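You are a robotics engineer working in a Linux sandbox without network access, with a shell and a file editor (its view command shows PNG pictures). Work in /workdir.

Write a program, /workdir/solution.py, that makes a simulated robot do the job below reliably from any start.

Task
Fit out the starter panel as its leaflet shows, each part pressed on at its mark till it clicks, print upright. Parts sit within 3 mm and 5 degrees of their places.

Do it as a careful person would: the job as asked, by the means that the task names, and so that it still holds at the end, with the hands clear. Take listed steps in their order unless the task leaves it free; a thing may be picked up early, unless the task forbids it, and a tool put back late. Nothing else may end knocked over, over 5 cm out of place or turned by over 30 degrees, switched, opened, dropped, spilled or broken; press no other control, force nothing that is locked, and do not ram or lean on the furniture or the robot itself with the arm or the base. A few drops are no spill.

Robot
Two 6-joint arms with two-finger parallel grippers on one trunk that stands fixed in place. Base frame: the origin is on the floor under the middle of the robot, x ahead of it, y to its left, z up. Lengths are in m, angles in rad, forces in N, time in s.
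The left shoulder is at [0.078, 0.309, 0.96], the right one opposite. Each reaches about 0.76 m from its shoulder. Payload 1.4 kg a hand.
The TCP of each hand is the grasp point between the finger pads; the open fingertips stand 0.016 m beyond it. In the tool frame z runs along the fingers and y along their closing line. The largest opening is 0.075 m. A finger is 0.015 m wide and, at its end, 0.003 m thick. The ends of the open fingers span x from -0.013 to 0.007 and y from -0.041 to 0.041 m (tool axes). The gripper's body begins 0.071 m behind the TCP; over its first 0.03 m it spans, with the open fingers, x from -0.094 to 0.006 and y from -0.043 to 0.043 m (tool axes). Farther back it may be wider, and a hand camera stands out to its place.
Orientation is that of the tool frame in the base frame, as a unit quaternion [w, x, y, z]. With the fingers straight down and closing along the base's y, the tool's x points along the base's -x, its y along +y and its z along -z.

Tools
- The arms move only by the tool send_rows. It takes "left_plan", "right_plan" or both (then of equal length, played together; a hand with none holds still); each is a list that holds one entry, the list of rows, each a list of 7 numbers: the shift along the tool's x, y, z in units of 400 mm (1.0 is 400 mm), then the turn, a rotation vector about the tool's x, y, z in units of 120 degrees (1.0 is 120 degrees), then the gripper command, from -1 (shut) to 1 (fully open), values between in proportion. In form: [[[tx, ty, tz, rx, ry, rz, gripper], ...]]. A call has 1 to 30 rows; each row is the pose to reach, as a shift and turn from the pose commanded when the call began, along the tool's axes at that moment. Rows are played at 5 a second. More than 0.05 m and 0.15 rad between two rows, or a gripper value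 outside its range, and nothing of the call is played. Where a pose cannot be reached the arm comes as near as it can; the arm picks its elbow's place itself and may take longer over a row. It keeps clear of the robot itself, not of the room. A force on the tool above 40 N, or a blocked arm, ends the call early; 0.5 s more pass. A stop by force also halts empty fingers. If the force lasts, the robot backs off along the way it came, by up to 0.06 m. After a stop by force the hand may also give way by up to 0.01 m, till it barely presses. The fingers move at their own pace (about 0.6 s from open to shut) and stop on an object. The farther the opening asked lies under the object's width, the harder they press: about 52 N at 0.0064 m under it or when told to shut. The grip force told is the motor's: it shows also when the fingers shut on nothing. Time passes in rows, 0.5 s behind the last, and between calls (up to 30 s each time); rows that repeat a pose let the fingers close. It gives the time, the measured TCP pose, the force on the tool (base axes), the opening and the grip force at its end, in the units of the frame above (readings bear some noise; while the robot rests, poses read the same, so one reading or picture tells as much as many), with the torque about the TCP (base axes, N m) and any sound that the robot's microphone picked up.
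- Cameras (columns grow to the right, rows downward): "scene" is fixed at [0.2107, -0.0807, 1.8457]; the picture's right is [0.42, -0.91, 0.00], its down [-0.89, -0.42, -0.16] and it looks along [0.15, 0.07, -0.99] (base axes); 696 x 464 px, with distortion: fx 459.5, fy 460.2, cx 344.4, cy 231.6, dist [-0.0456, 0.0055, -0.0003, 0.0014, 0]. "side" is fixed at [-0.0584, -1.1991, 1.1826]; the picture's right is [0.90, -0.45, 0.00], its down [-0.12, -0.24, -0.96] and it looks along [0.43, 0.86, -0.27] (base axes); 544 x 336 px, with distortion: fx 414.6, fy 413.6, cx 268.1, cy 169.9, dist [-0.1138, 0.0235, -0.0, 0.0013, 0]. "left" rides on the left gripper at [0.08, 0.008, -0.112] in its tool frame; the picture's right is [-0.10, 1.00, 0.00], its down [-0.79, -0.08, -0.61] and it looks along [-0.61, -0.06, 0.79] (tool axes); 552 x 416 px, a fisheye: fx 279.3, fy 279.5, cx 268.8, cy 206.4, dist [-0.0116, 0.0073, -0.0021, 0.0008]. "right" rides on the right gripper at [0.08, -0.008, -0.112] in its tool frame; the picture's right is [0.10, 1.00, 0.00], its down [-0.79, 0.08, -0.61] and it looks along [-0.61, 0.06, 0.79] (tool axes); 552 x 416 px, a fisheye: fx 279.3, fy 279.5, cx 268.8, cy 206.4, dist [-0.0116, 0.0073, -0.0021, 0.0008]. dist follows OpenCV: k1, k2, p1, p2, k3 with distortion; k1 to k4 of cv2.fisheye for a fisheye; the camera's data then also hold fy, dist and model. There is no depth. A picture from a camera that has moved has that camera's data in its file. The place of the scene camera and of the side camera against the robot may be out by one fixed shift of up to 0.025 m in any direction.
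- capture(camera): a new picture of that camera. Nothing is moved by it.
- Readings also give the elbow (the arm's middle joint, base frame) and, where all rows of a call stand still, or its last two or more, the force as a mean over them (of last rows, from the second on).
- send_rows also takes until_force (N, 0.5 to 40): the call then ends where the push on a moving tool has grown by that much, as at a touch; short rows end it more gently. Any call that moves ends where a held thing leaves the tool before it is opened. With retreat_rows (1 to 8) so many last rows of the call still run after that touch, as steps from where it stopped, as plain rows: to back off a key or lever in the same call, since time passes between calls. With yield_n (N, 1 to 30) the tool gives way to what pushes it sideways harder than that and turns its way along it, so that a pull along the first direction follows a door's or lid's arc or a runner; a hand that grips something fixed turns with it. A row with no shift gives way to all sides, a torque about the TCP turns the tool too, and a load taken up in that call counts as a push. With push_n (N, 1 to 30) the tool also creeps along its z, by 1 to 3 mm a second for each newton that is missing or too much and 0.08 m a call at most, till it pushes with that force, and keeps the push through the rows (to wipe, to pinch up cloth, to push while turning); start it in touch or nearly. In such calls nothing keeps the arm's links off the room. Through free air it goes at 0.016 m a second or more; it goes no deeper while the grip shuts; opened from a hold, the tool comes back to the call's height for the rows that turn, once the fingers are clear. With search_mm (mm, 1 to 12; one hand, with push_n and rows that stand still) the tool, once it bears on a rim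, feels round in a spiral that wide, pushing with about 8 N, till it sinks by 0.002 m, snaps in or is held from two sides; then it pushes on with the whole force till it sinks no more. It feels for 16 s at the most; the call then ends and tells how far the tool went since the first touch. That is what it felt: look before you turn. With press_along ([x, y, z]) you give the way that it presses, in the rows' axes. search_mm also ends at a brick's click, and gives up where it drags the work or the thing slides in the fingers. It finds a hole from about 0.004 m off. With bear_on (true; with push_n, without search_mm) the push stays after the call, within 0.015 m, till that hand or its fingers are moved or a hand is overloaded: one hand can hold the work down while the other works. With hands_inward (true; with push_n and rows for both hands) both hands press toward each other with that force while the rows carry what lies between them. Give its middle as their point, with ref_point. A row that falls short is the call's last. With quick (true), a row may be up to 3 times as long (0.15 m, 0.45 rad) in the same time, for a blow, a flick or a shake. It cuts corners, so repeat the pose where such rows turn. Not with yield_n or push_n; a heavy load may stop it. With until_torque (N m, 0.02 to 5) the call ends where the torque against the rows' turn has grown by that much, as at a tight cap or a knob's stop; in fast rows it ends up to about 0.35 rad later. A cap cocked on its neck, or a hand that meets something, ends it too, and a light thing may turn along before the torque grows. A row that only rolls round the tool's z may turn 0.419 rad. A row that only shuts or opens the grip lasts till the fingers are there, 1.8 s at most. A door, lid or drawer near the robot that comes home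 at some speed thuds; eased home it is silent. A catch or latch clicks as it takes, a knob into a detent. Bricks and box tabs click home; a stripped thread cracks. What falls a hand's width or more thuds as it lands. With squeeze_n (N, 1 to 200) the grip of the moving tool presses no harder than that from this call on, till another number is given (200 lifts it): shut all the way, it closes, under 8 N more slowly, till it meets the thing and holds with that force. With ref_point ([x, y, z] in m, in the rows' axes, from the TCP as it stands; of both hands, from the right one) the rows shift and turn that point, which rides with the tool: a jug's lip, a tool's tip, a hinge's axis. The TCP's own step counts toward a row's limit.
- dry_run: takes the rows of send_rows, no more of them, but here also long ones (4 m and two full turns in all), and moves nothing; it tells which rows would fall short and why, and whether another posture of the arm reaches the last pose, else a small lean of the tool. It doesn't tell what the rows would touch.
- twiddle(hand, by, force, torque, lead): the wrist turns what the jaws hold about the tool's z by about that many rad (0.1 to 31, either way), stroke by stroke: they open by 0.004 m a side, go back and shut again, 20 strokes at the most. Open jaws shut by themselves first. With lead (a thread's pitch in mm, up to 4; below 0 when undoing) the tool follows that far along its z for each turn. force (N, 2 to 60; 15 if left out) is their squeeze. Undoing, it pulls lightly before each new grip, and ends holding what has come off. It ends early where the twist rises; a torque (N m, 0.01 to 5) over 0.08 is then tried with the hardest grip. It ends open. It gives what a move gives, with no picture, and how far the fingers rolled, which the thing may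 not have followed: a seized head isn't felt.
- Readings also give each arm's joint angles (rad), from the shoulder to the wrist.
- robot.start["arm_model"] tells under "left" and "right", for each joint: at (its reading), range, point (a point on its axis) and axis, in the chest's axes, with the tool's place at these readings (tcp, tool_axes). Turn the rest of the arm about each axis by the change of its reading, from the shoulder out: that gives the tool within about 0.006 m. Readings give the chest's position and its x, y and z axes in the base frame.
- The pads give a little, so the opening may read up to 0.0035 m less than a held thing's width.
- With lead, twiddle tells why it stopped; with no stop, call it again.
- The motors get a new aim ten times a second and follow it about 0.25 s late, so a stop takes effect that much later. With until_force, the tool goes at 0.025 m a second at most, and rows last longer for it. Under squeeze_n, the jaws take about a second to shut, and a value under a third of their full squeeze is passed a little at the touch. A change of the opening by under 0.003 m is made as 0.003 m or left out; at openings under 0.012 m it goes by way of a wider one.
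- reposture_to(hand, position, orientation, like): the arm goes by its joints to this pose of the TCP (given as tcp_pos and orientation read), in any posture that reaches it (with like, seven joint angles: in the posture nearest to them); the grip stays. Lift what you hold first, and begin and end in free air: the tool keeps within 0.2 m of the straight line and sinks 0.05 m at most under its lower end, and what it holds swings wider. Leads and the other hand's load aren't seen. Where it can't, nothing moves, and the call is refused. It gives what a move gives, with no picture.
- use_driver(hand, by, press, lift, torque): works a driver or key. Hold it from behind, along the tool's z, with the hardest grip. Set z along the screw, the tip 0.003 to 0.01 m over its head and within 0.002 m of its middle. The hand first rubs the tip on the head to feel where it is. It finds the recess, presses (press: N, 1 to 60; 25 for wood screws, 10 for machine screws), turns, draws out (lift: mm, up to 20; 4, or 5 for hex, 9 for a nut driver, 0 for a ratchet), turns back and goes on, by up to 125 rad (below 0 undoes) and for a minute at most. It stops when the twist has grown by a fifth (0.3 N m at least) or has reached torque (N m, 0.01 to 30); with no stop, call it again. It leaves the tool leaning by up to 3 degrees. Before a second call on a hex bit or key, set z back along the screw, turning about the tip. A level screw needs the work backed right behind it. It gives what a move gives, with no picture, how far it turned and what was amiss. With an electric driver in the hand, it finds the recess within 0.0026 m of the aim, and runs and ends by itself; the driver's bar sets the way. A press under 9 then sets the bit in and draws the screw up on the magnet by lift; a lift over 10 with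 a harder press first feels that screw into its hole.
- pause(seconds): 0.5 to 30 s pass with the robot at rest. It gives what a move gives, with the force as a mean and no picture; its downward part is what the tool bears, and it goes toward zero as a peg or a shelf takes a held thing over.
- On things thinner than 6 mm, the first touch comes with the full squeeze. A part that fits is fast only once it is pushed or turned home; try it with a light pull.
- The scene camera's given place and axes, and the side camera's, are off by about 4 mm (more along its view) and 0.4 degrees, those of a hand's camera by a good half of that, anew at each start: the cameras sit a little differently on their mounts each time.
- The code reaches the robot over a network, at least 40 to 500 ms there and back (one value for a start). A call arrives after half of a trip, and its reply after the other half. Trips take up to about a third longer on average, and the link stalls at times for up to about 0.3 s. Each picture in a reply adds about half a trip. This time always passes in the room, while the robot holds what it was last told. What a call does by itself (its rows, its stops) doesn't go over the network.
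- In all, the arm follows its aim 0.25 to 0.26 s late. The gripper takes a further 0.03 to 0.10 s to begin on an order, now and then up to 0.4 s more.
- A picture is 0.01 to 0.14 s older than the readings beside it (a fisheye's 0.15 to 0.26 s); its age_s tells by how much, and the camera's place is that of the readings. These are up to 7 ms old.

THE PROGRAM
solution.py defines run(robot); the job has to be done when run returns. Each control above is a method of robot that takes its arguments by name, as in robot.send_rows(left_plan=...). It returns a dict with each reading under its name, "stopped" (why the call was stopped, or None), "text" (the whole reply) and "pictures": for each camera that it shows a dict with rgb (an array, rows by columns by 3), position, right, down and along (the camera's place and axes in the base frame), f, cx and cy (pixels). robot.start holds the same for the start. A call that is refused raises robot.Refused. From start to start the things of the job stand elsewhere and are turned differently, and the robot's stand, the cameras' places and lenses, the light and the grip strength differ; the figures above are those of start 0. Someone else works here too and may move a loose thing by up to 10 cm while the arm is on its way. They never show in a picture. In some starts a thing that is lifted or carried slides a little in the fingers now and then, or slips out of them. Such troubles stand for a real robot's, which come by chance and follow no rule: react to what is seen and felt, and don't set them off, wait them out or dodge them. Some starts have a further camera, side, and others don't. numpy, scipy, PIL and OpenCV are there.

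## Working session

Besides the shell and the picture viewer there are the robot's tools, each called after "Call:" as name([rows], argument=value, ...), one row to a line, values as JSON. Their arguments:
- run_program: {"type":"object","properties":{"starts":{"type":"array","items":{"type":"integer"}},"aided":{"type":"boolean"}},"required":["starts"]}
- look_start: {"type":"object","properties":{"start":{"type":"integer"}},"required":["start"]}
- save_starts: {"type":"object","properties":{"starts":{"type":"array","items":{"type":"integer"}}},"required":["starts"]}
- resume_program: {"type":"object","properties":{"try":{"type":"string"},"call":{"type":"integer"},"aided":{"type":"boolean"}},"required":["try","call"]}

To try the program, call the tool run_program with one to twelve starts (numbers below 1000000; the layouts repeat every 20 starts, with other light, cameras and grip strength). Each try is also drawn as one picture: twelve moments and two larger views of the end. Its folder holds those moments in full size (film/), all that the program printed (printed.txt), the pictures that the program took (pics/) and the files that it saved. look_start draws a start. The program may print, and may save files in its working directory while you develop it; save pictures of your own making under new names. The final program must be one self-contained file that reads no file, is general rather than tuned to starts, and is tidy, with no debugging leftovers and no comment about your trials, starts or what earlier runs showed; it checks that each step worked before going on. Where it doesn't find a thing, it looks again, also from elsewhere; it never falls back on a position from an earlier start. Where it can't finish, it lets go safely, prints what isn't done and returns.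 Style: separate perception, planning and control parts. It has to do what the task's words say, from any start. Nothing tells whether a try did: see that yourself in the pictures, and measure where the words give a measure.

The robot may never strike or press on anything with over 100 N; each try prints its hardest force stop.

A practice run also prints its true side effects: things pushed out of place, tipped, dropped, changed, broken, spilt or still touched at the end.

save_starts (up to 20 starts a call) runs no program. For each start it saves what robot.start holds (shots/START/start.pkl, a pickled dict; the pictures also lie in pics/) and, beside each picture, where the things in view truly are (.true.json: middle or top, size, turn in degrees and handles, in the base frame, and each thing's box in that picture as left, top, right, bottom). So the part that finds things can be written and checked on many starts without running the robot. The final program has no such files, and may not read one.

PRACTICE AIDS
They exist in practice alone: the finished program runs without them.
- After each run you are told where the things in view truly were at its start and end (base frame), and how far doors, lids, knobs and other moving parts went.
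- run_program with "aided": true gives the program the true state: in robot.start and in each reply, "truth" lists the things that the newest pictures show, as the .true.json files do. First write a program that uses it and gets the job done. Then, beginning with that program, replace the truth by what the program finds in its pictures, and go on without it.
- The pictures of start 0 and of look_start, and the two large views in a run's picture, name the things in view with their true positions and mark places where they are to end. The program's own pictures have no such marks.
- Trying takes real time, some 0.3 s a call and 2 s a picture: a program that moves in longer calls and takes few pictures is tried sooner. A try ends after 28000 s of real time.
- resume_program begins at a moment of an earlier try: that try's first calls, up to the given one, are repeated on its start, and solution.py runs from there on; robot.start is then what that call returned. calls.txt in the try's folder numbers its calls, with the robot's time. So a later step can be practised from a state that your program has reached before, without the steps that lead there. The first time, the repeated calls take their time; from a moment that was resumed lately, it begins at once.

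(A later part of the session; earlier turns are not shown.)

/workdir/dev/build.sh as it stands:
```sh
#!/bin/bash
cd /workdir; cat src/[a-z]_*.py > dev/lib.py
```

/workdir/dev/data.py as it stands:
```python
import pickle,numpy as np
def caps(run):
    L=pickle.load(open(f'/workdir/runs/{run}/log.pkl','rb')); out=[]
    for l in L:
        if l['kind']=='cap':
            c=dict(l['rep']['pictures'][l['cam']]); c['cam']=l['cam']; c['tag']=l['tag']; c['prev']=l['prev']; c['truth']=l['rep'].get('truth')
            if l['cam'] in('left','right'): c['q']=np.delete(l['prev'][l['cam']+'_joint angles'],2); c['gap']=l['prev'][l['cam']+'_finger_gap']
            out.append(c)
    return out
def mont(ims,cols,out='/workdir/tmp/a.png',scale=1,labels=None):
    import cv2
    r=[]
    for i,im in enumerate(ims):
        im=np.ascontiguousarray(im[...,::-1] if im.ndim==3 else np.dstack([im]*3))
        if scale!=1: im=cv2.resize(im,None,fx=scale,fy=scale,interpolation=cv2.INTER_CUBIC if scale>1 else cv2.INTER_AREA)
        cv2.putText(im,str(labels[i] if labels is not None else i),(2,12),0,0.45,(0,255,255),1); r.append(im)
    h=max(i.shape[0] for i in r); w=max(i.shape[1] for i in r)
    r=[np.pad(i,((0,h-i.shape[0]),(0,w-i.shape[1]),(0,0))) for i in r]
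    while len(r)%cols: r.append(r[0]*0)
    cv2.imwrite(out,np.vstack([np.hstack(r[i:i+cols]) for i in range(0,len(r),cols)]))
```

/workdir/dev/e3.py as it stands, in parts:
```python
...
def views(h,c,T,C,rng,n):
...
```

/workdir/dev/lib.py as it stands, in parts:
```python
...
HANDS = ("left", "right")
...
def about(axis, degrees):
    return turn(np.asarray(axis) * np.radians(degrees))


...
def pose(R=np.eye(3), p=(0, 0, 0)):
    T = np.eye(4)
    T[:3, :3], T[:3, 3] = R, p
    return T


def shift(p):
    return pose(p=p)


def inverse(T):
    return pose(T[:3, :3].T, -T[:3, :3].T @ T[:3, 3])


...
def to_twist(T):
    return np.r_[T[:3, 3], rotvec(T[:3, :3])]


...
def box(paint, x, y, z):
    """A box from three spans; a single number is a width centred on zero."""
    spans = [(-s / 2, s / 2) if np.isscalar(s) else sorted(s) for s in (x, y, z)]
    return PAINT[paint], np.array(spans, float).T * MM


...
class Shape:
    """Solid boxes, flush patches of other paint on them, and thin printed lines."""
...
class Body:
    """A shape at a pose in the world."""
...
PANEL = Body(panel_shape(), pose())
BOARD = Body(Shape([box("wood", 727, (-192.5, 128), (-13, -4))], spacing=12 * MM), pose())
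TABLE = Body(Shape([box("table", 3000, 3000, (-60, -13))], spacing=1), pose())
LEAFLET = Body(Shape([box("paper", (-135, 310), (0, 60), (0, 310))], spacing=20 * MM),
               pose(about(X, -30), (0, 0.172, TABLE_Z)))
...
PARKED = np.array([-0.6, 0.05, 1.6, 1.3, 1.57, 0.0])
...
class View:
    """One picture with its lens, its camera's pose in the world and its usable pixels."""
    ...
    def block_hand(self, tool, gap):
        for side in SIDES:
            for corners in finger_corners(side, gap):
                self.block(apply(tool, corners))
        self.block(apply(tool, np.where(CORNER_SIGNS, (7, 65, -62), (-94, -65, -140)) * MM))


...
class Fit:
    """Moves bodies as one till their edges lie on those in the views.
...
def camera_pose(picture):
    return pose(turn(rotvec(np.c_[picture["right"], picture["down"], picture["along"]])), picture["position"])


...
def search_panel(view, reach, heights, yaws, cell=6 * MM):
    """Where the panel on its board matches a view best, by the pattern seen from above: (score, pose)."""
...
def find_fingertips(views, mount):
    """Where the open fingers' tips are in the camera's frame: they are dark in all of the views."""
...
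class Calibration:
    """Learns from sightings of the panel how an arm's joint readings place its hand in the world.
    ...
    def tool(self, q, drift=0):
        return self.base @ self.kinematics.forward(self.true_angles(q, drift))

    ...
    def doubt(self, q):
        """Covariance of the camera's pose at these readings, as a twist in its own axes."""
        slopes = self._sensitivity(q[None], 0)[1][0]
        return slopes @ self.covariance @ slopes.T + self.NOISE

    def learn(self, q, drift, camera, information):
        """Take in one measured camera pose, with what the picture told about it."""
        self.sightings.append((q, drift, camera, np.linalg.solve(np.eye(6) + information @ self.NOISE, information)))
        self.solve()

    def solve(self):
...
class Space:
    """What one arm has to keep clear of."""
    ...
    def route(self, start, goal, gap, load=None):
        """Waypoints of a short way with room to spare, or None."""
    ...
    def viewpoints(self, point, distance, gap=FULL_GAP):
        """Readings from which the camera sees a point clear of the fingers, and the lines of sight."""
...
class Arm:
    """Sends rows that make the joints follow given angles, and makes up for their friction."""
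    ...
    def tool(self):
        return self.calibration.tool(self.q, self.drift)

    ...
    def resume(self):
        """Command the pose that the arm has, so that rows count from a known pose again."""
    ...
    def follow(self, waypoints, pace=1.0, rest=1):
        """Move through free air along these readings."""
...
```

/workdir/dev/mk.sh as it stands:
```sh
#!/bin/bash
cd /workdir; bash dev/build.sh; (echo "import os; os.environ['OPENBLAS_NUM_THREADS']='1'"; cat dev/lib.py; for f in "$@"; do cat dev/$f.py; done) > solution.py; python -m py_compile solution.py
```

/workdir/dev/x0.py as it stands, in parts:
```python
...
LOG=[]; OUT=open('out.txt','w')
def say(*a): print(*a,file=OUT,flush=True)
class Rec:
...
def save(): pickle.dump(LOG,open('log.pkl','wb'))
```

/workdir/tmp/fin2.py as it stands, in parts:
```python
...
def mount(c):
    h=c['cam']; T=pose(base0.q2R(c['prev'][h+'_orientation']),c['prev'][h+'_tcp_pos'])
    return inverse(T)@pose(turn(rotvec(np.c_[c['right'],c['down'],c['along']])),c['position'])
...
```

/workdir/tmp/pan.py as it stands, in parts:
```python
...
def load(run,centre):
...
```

View /workdir/start0/pics/000_scene.png

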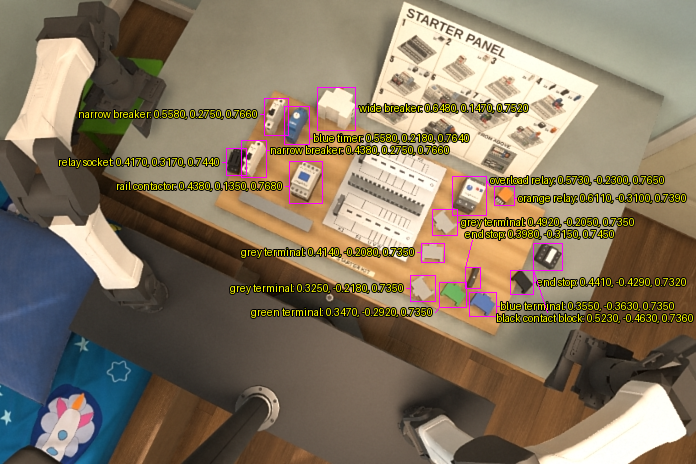

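```bash
cd /workdir && ls runs runs/008_start4 shots/0 tmp; python -c "
import json
t=json.load(open('shots/0/pics/000_scene.true.json')) if __import__('os').path.exists('shots/0/pics/000_scene.true.json') else None
print(t)
"; ls shots/0/*; cat tmp/dims.py | head -40
```

```text
runs:
002_start0
003_start4
004_start13
004_start16
004_start4
005_start4
005_start6
005_start8
006_start4
006_start6
006_start8
007_start4
008_start4

runs/008_start4:
calls.txt
film
film.png
log.pkl
out.txt
pics
printed.txt
solution.py

shots/0:
pics
start.pkl

tmp:
a.png
b.png
beam.py
cal.py
cov.py
dims.pkl
dims.py
dims2.py
dims3.pkl
dims3.py
fin.py
fin2.py
kin.py
m0.png
m1.png
m2.png
m3.png
pan.pkl
pan.py
pan3.pkl
pan3.py
pan4.pkl
pan4.py
r1.py
ramp.py
stiff.py
t_panel.py
top.txt
truth.py
v1.py
v2.py
v3.py
{'time_s': 0.0, 'things': [{'name': 'wide breaker', 'centre': [0.648, 0.147, 0.752], 'size': [0.053, 0.08, 0.074], 'yaw': 0.0, 'tilt': 101, 'foot_top_z': [0.718, 0.786], 'box': [317, 87, 355, 130]}, {'name': 'narrow breaker', 'centre': [0.558, 0.275, 0.766], 'size': [0.018, 0.08, 0.074], 'yaw': -90.0, 'tilt': 0, 'foot_top_z': [0.729, 0.803], 'box': [264, 98, 288, 135]}, {'name': 'narrow breaker', 'centre': [0.438, 0.275, 0.766], 'size': [0.018, 0.08, 0.074], 'yaw': -90.0, 'tilt': 0, 'foot_top_z': [0.729, 0.803], 'box': [241, 140, 266, 177]}, {'name': 'blue timer', 'centre': [0.558, 0.218, 0.764], 'size': [0.022, 0.08, 0.07], 'yaw': -90.0, 'tilt': 0, 'foot_top_z': [0.729, 0.799], 'box': [284, 106, 309, 144]}, {'name': 'relay socket', 'centre': [0.417, 0.317, 0.744], 'size': [0.027, 0.058, 0.03], 'yaw': 99.0, 'tilt': 0, 'foot_top_z': [0.729, 0.759], 'box': [226, 148, 246, 175]}, {'name': 'end stop', 'centre': [0.441, -0.429, 0.732], 'size': [0.01, 0.048, 0.033], 'yaw': -90.0, 'tilt': 95, 'foot_top_z':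 [0.72, 0.744], 'box': [510, 270, 533, 294]}, {'name': 'rail contactor', 'centre': [0.438, 0.135, 0.768], 'size': [0.045, 0.076, 0.079], 'yaw': -90.0, 'tilt': 0, 'foot_top_z': [0.729, 0.808], 'box': [289, 161, 322, 203]}, {'name': 'overload relay', 'centre': [0.573, -0.23, 0.765], 'size': [0.045, 0.072, 0.073], 'yaw': -90.0, 'tilt': 0, 'foot_top_z': [0.729, 0.802], 'box': [452, 176, 486, 215]}, {'name': 'grey terminal', 'centre': [0.325, -0.218, 0.735], 'size': [0.012, 0.05, 0.042], 'yaw': 109.0, 'tilt': 90, 'foot_top_z': [0.729, 0.741], 'box': [410, 275, 435, 301]}, {'name': 'grey terminal', 'centre': [0.492, -0.205, 0.735], 'size': [0.012, 0.05, 0.042], 'yaw': 113.0, 'tilt': 90, 'foot_top_z': [0.729, 0.741], 'box': [432, 209, 457, 235]}, {'name': 'grey terminal', 'centre': [0.414, -0.208, 0.735], 'size': [0.012, 0.05, 0.042], 'yaw': 19.0, 'tilt': 90, 'foot_top_z': [0.729, 0.741], 'box': [421, 243, 444, 262]}, {'name': 'blue terminal', 'centre': [0.355, -0.363, 0.735], 'size': [0.012, 0.05, 0.042], 'yaw': 0.0, 'tilt': 90, 'foot_top_z': [0.729, 0.741], 'box': [469, 292, 496, 316]}, {'name': 'green terminal', 'centre': [0.347, -0.292, 0.735], 'size': [0.012, 0.05, 0.042], 'yaw': 0.0, 'tilt': 90, 'foot_top_z': [0.729, 0.741], 'box': [439, 282, 466, 307]}, {'name': 'end stop', 'centre': [0.398, -0.315, 0.745], 'size': [0.01, 0.048, 0.033], 'yaw': -90.0, 'tilt': 0, 'foot_top_z': [0.729, 0.762], 'box': [465, 267, 480, 288]}, {'name': 'orange relay', 'centre': [0.611, -0.31, 0.739], 'size': [0.021, 0.027, 0.041], 'yaw': -18.0, 'tilt': 90, 'foot_top_z': [0.729, 0.75], 'box': [494, 186, 514, 205]}, {'name': 'black contact block', 'centre': [0.523, -0.463, 0.736], 'size': [0.044, 0.046, 0.032], 'yaw': -7.0, 'tilt': 0, 'foot_top_z': [0.72, 0.752], 'box': [533, 243, 562, 270]}]}
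shots/0/start.pkl

shots/0/pics:
000_left.json
000_left.png
000_left.true.json
000_right.json
000_right.png
000_right.true.json
000_scene.json
000_scene.png
000_scene.true.json
000_side.json
000_side.png
000_side.true.json
import sys; sys.path[:0]=['dev','tmp']
from lib import *
def feet(pt,p): return [box(pt,p['w'],(s*p['nw']/2,s*p['l']/2),(0,p['nh'])) for s in(-1,1)]
def breaker(p,col): return feet('white',p)+[box('white',p['w'],p['l'],(p['nh'],p['h1'])),box('white',p['w'],p['l2'],(p['h1'],p['h2'])),box(col,p['tw'],(p['t0'],p['t1']),(p['h2'],p['h3']))],[]
def term(p,c,lab): return feet(c,p)+[box(c,p['w'],p['l'],(p['nh'],p['h1'])),box(c,p['w'],p['l2'],(p['h1'],p['h2']))],[box(lab,p['lw'],p['ll'],(p['h2']-1,p['h2']))]
TD=dict(w=12,l=50,nw=36,nh=6,h1=34,l2=16,h2=42,lw=9,ll=11)
M={
'wide breaker':(lambda p:breaker(p,'red'),dict(w=53,l=80,nw=36,nh=6,h1=46,l2=45,h2=68,h3=74,tw=48,t0=-13,t1=-5)),
'narrow breaker':(lambda p:breaker(p,'black'),dict(w=17.6,l=80,nw=36,nh=6,h1=46,l2=45,h2=68,h3=74,tw=12,t0=-13,t1=-5)),
'blue timer':(lambda p:(feet('navy',p)+[box('navy',p['w'],p['l'],(p['nh'],p['h1'])),box('navy',p['w'],p['l2'],(p['h1'],p['h2'])),box('white',p['d'],around(p['dy'],p['d']),(p['h2'],p['h3']))],[]),dict(w=22,l=80,nw=36,nh=6,h1=46,l2=45,h2=67,h3=70,d=13,dy=6)),
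'rail contactor':(lambda p:(feet('slate',p)+[box('slate',p['w'],p['l'],(p['nh'],p['h0'])),box('light',p['w'],p['l'],(p['h0'],p['h1'])),box('light',p['w'],p['l2'],(p['h1'],p['h2'])),box('blue',p['bw'],around(p['by'],p['bl']),(p['h2'],p['h3']))],[]),dict(w=45,l=76,nw=36,nh=6,h0=30,h1=56,l2=46,h2=76,h3=79,bw=22,bl=16,by=0)),
'overload relay':(lambda p:(feet('slate',p)+[box('slate',p['w'],p['l'],(p['nh'],p['h1'])),box('light',p['w'],p['l2'],(p['h1'],p['h2'])),box('blue',around(p['dx'],12),around(p['dy'],12),(p['h2'],p['h3'])),box('red',around(p['rx'],7),around(p['ry'],7),(p['h2'],p['h3'])),box('blue',around(p['bx'],7),around(p['ry'],7),(p['h2'],p['h3']))],[]),dict(w=45,l=72,nw=36,nh=6,h1=46,l2=44,h2=70,h3=73,dx=-9,dy=5,rx=7,ry=8,bx=15)),
'relay socket':(lambda p:(feet('black',p)+[box('black',p['w'],p['l'],(p['nh'],p['h1'])),box('black',p['w'],p['l2'],(p['h1'],p['h2']))],[]),dict(w=27,l=58,nw=36,nh=6,h1=21,l2=32,h2=30)),
'black contact block':(lambda p:([box('black',p['w'],p['l'],(0,p['h1'])),box('black',p['w'],p['l2'],(p['h1'],p['h2']))],[box('white',p['lw'],p['ll'],(p['h2']-1,p['h2']))]),dict(w=44,l=46,h1=24,l2=20,h2=32,lw=35,ll=12)),
'orange relay':(lambda p:([box('black',p['w'],p['l'],(p['h0'],p['h1'])),box('orange',p['w2'],p['l2'],(p['h1'],41))]+[box('steel',around(s*p['px'],1),around(k*p['py'],3),(0,p['h0'])) for s in(-1,1) for k in(-1.5,-.5,.5,1.5)],[]),dict(w=21,l=27,w2=21,l2=27,h0=6,h1=9,px=5,py=6)),
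'grey terminal':(lambda p:term(p,'grey','white'),dict(TD)),'green terminal':(lambda p:term(p,'green','yellow'),dict(TD)),'blue terminal':(lambda p:term(p,'blue','white'),dict(TD)),
'end stop':(lambda p:(feet('black',p)+[box('black',p['w'],p['l'],(p['nh'],p['h1']))],[]),dict(w=9.5,l=48,nw=36,nh=6,h1=32)),
}
def overlay(v,bodies,others=(),crop=None,scale=2):
    o=Outline(v,bodies,others); uv=v.project(o.points)
    if crop is None:
        c=v.project(bodies[0].middle).astype(int); crop=(c[0]-100,c[1]-100,200,200)
    x,y,w,h=crop
    im=cv2.warpAffine(v.rgb.clip(0,255).astype('u1'),np.array([[scale,0,-x*scale],[0,scale,-y*scale]],float),(int(w*scale),int(h*scale)),flags=cv2.INTER_CUBIC)
    for u in (uv-(x,y))*scale: cv2.circle(im,tuple((u*8).round().astype(int)),7,(255,0,255),-1,cv2.LINE_AA,3)
    return im
if __name__=='__main__':
    from v1 import *
    import json
    OUT={}
    for name,(fn,p) in M.items():
        sh=Shape(*fn(p)); res=[]
        for c in ALL:
            if c['tag']!=name: continue
            v=View(c,pose(np.c_[c['right'],c['down'],c['along']],c['position'])); v.T[:3,:3]=turn(rotvec(v.T[:3,:3])); v.usable[215:]=0
            tt=[t for t in c['truth'] if t['name']==name]
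            if not tt: continue
            t=min(tt,key=lambda t:np.linalg.norm(v.project(np.array(t['centre']))-(275,85)))
            if np.linalg.norm(v.project(np.array(t['centre']))-(275,85))>70: continue
            z=t['foot_top_z'][0]; ground=[Body(Shape([box('wood' if z>.725 else 'table',2000,2000,(-30,-15))],spacing=1),shift([0,0,z]))] if t['tilt'] in(0,90) else []
```

```bash
cd /workdir && python - <<'E'
import sys; sys.path[:0]=['dev']
from data import *
from collections import Counter
import os
for r in sorted(os.listdir('runs')):
    try:
        C=caps(r); print(r,len(C),Counter(c['tag'] for c in C).most_common(30))
    except Exception as e: print(r,e)
E
ls runs/003_start4 runs/003_start4/pics | head -40; ls runs/008_start4/film; ls pics | head
```

```text
002_start0 12 [('', 12)]
003_start4 18 [('', 18)]
004_start13 117 [('', 61), ('ramp', 56)]
004_start16 117 [('', 61), ('ramp', 56)]
004_start4 117 [('', 61), ('ramp', 56)]
005_start4 35 [('blue timer', 5), ('relay socket', 5), ('black contact block', 5), ('orange relay', 5), ('end stop', 5), ('grey terminal', 4), ('green terminal', 4), ('cover', 2)]
005_start6 29 [('hand', 7), ('own', 7), ('end stop', 5), ('orange relay', 5), ('black contact block', 5)]
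005_start8 66 [('panel', 30), ('relay socket', 5), ('rail contactor', 5), ('overload relay', 5), ('orange relay', 5), ('black contact block', 5), ('blue terminal', 5), ('green terminal', 5), ('wide breaker', 1)]
006_start4 20 [('wide breaker', 5), ('narrow breaker', 5), ('rail contactor', 5), ('overload relay', 5)]
006_start6 20 [('cover', 10), ('grey terminal', 5), ('blue terminal', 5)]
006_start8 20 [('wide breaker', 5), ('blue timer', 5), ('rail contactor', 5), ('overload relay', 5)]
007_start4 24 [('cal', 20), ('push', 4)]
008_start4 70 [('ins', 38), ('cal', 20), ('pick', 12)]
runs/003_start4:
calls.txt
film
film.png
log.pkl
pics
printed.txt
solution.py

runs/003_start4/pics:
000_left.json
000_left.png
000_right.json
000_right.png
000_scene.json
000_scene.png
000_side.json
000_side.png
002_left.json
002_left.png
005_right.json
005_right.png
007_right.json
007_right.png
009_right.json
009_right.png
012_right.json
012_right.png
014_right.json
014_right.png
016_right.json
016_right.png
018_right.json
018_right.png
021_right.json
021_right.png
023_right.json
023_right.png
025_right.json
025_right.png
00_0s.png
01_20s.png
02_46s.png
03_66s.png
04_97s.png
05_118s.png
06_149s.png
07_178s.png
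08_220s.png
09_260s.png
10_322s.png
11_365s.png
```

```bash
cd /workdir && python - <<'E'
import sys; sys.path[:0]=['dev']
from data import *
C=caps('003_start4')
mont([c['rgb'] for c in C],6,scale=.45)
E
```

```text
(no output)
```

View /workdir/tmp/a.png

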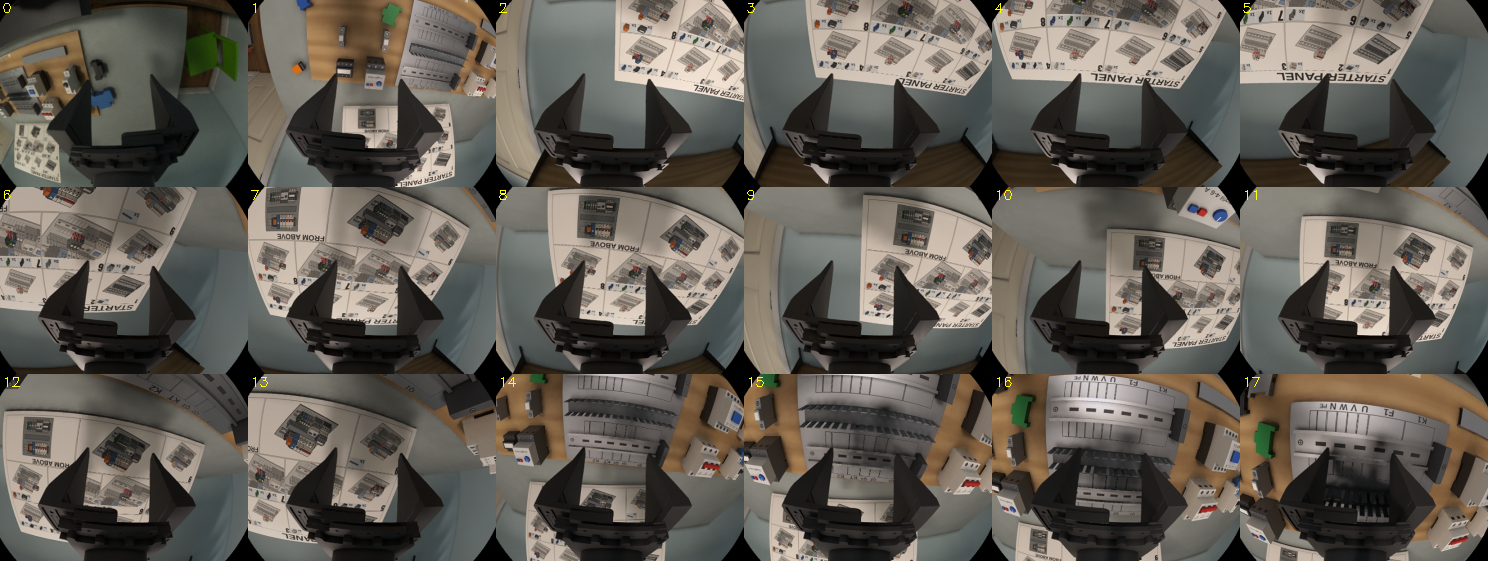

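```bash
cd /workdir && python - <<'E'
import sys; sys.path[:0]=['dev']
from data import *
C=caps('003_start4')
mont([C[8]['rgb'][0:260,100:500][::-1,::-1]],1,scale=3.4)
E
```

```text
(no output)
```

View /workdir/tmp/a.png

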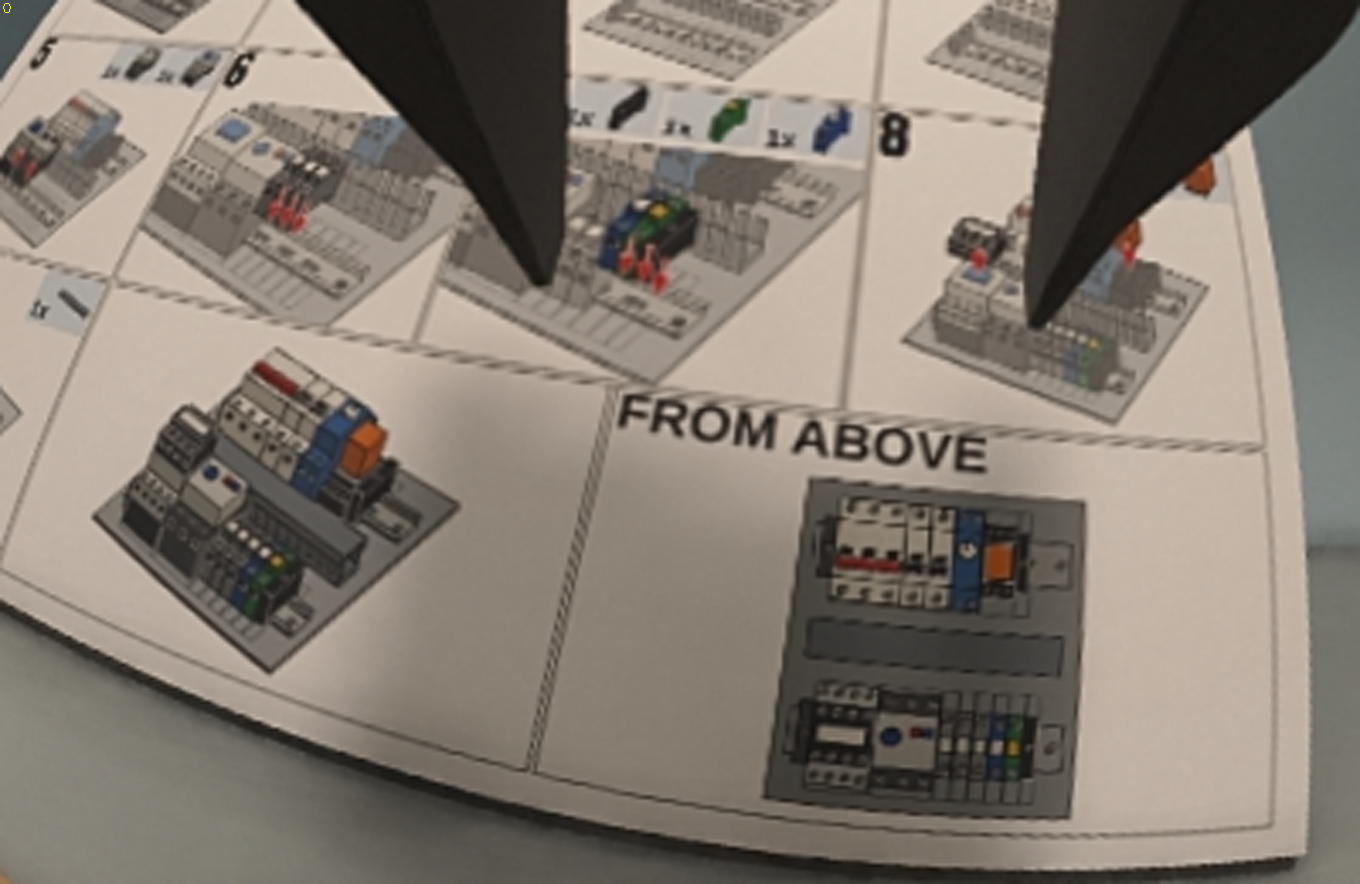

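```bash
cd /workdir && python - <<'E'
import sys,pickle; sys.path[:0]=['dev']
from data import *
S=[pickle.load(open(f'shots/{i}/start.pkl','rb')) for i in range(20)]
mont([s['pictures']['scene']['rgb'] for s in S],4,scale=.62)
I=[i for i in range(20) if 'side' in S[i]['pictures']]
mont([S[i]['pictures']['side']['rgb'] for i in I],4,scale=.7,out='tmp/b.png',labels=I)
E
```

```text
(no output)
```

View /workdir/tmp/a.png

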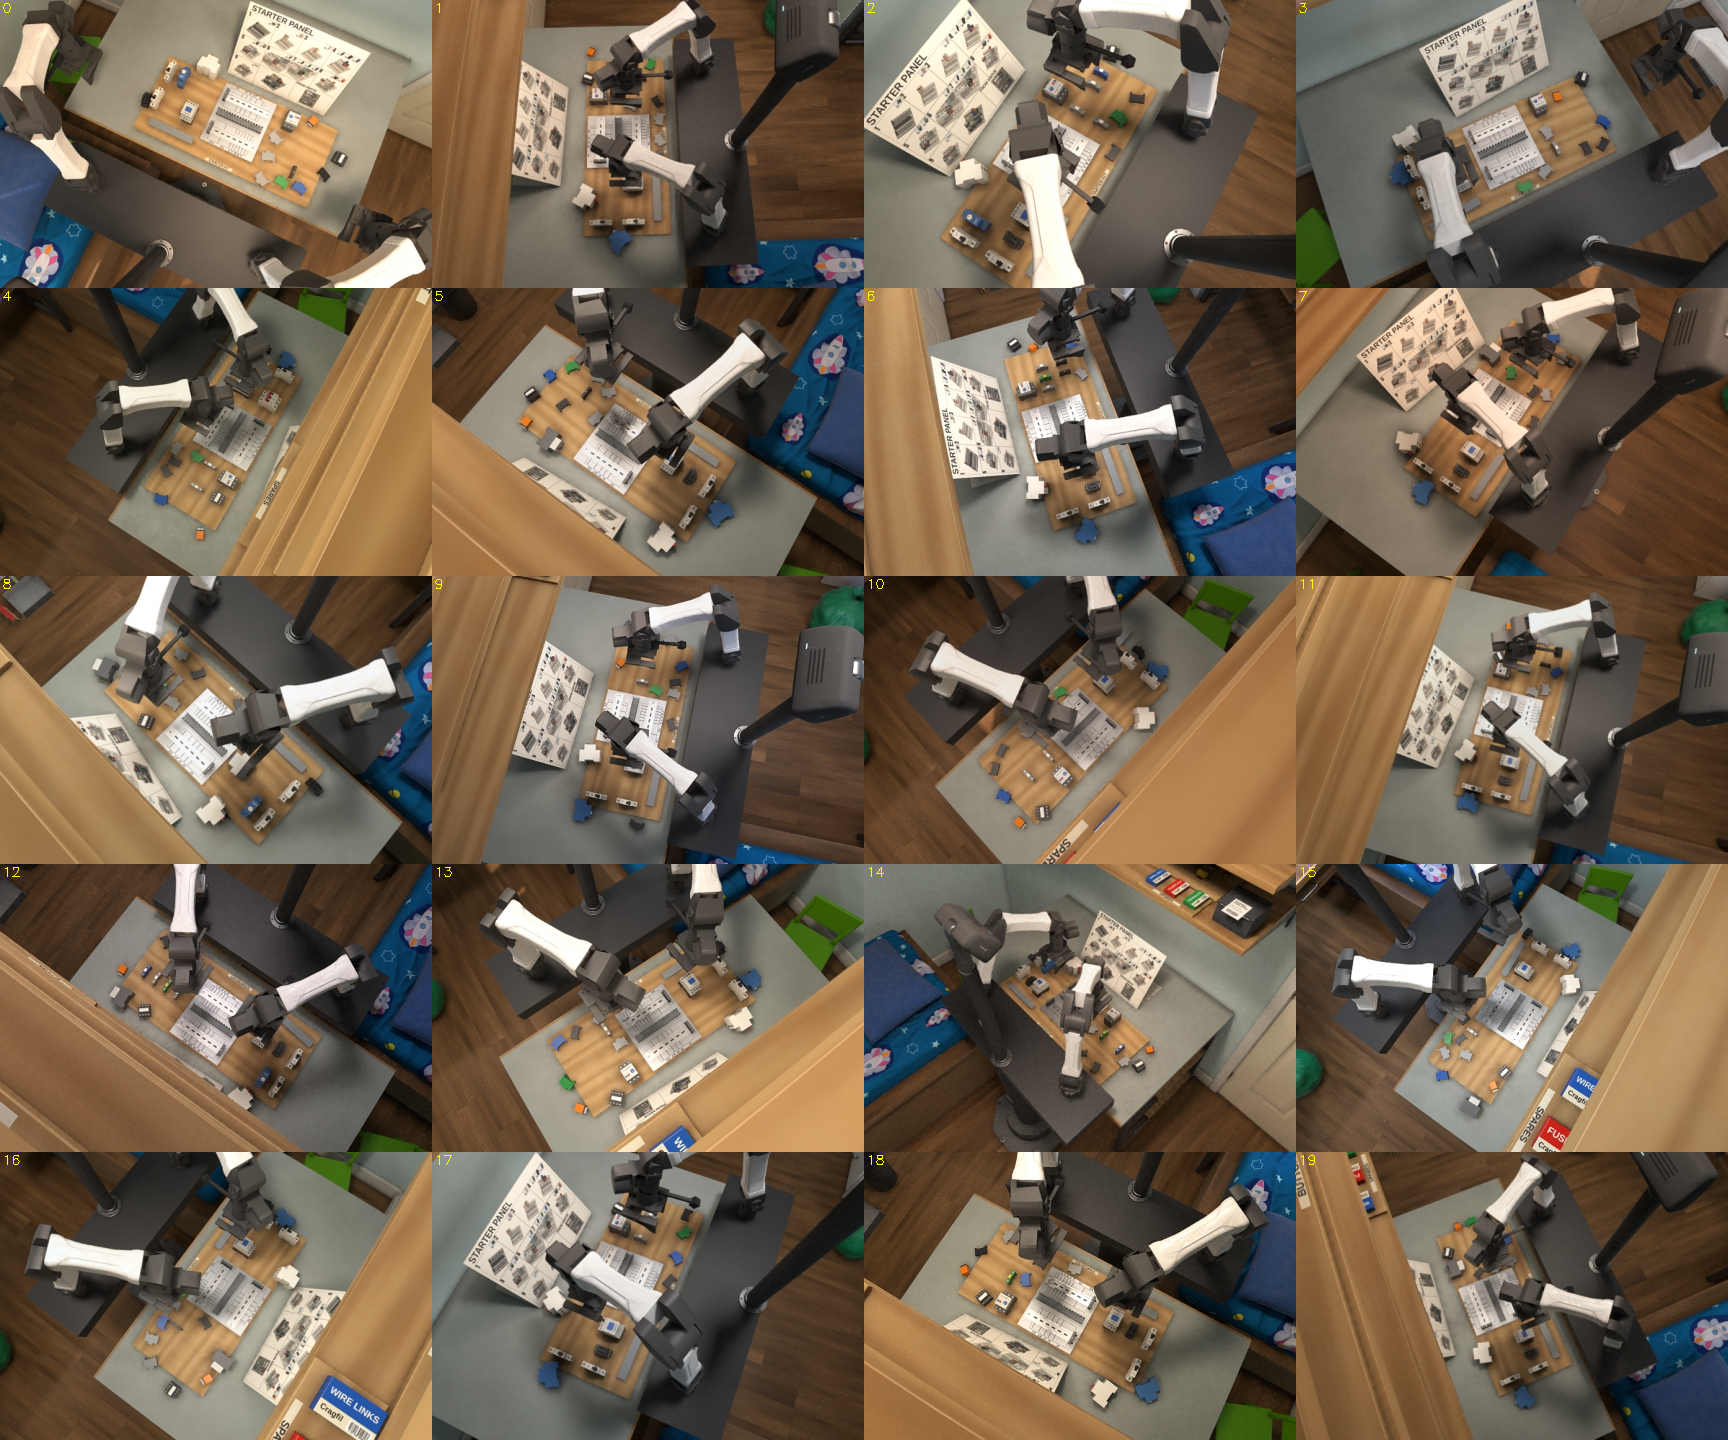

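View /workdir/tmp/b.png

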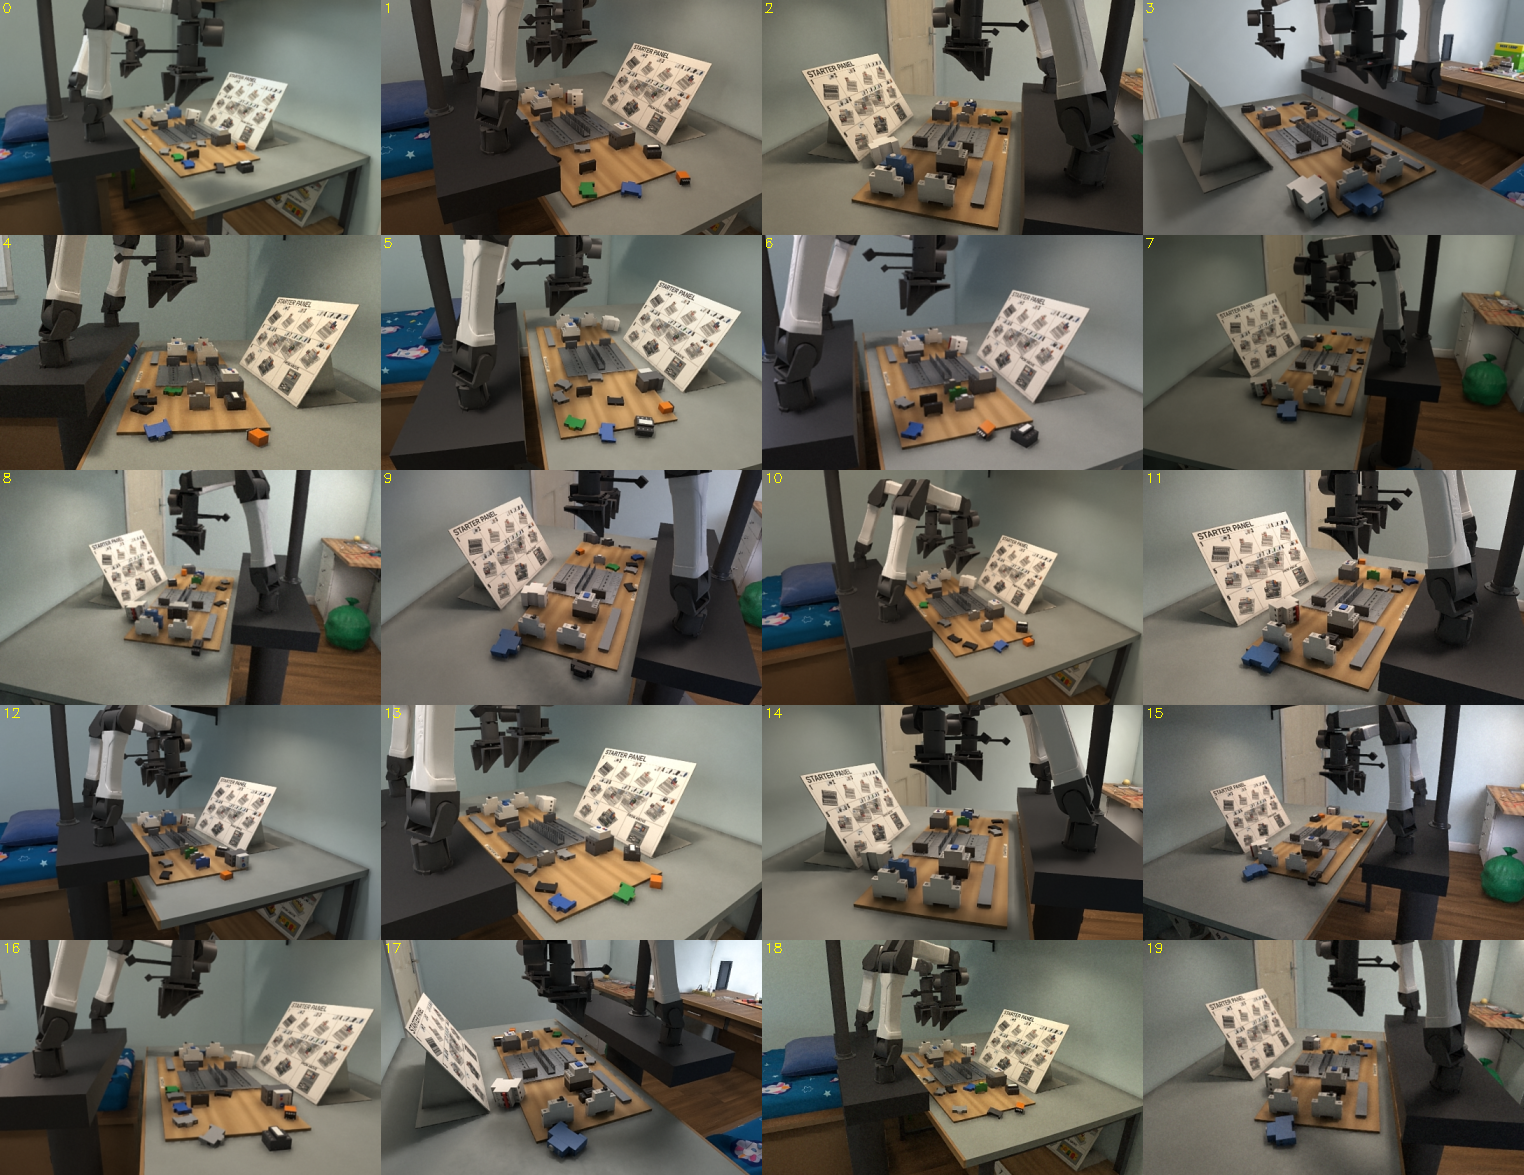

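```bash
cd /workdir && df -h . | tail -1 && cat > dev/x4.py <<'E'
UNSURVEYED = Body(Shape([box("unknown", 1100, 560, (-13, 85))], spacing=1), pose())
class Lab:
    def __init__(s,robot):
        s.r=robot; s.arms={h:Arm(robot,h) for h in HANDS}
        mounts={h:inverse(a.told)@camera_pose(robot.start['pictures'][h]) for h,a in s.arms.items()}
        for a in s.arms.values(): a.resume(); a.follow([PARKED])
        p=robot.capture(camera='scene')['pictures']['scene']; v=View(p,camera_pose(p))
        W=pose(about(Z,-90),(.45,0,.74)); v.T=inverse(W)@v.T
        for a in((.25,np.arange(-.1,.11,.05),range(-30,31,5),.012),(.03,np.arange(-.04,.041,.01),range(-3,4,1))):
            sc,P=search_panel(v,*a); v.T=inverse(P)@v.T; W=W@P
        say('scene',sc,to_twist(W)*1000)
        for h,a in s.arms.items(): a.calibration=Calibration(a.kinematics,inverse(W),mounts[h])
    def space(s,a): return Space(a.calibration,[UNSURVEYED,LEAFLET,Body(LEAFLET.shape,shift(-.13*X)@LEAFLET.T)])
    def go(s,a,q,rest=2):
        for o in s.arms.values():
            if o is not a and abs(o.q-PARKED).max()>.1: o.follow(s.space(o).route(o.q,PARKED,o.gap))
        a.follow(s.space(a).route(a.q,q,a.gap),rest=rest)
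    def look(s,a,cal):
        c=a.calibration; T0=a.tool@c.mount; v=View(s.r.capture(camera=a.hand)['pictures'][a.hand],T0); v.block_hand(a.tool,a.gap)
        others=[TABLE]; f=Fit([v],[PANEL,BOARD],others,v.T,4*c.doubt(a.q)); m0=f.match
        if cal and (f.match<.6 or len(c.sightings)<3):
            sc,P=search_panel(v,.08,np.arange(-.05,.051,.01),range(-6,7,2)); v.T=inverse(P)@v.T
            f=Fit([v],[PANEL,BOARD],others,pose(),[.003,.003,.006,.04,.04,.02]); v.T=inverse(f.G)@v.T
            f=Fit([v],[PANEL,BOARD],others,pose(),[.002,.002,.004,.03,.03,.015]); v.T=inverse(f.G)@v.T
            f=Fit([v],[PANEL,BOARD],others,pose(),[.001,.001,.003,.02,.02,.01]); v.T=inverse(f.G)@v.T
            f=Fit([v],[PANEL,BOARD],others,v.T,[.002]*3+[.005]*3)
        v.T=inverse(f.G)@v.T
        LOG[-1].update(T=v.T,T0=T0,q=a.q,drift=a.drift,info=f.information,match=f.match,tool=v.T@inverse(c.mount))
        if f.match>.5: c.learn(a.q,a.drift,v.T,f.information)
        say(' look',len(LOG)-1,a.hand,'match %.2f %.2f sup %.0f'%(m0,f.match,f.support),'pred err',to_twist(c.mount@inverse(T0)@v.T@inverse(c.mount))*1000)
        return v
    def calibrate(s,a):
        s.r.tag='cal'; side=1 if a.hand=='right' else -1; done=[]; views=[]
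        for i,(x,y,d) in enumerate([(0,0,.36),(.03,0,.33),(.05,-.03,.31),(.05,-.03,.3),(.05,-.03,.3),(.1,0,.3)]):
            q,l=s.space(a).viewpoints(np.array([side*x,y,0]),d)
            sc=-l[:,2]*4+(np.min([np.linalg.norm((q-o)*[1,1,1,1,1,.6],axis=1) for o in done],0) if 0<i<6 else -abs(q[:,5])*.3)
            q=q[sc.argmax()]; done.append(q); s.go(a,q); views.append(s.look(a,True))
        s.r.tag='survey'
        for x,y in [(.18,.16),(.19,.02),(.19,-.13),(.29,-.07),(.29,.08),(.38,.14),(.39,0),(.38,-.14)]:
            q,l=s.space(a).viewpoints(np.array([side*x,y,0]),.29)
            s.go(a,q[(-l[:,2]*6-abs(q-a.q).max(1)*.3-abs(a.calibration.tool(q)[:,0,0])*.5).argmax()]); views.append(s.look(a,False))
        a.calibration.fingertips=find_fingertips(views,a.calibration.mount); a.calibration.solve(); say(a.calibration.values.reshape(5,6)*1000,a.lag*1000,'panel',to_twist(inverse(a.calibration.base))*1000, a.calibration.fingertips is None)
        LOG.append(dict(kind='calib',hand=a.hand,**{k:v for k,v in vars(a.calibration).items() if k!='kinematics'}))
def run(robot):
    r=Rec(robot); LOG.append(dict(kind='start',rep=robot.start))
    try:
        L=Lab(r)
        for a in L.arms.values(): L.calibrate(a)
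    except Exception:
        import traceback; say(traceback.format_exc())
    finally: save()
E
bash dev/mk.sh x0 x4
```

```text
/dev/vda        252G  3.5G   78G   5% /
```

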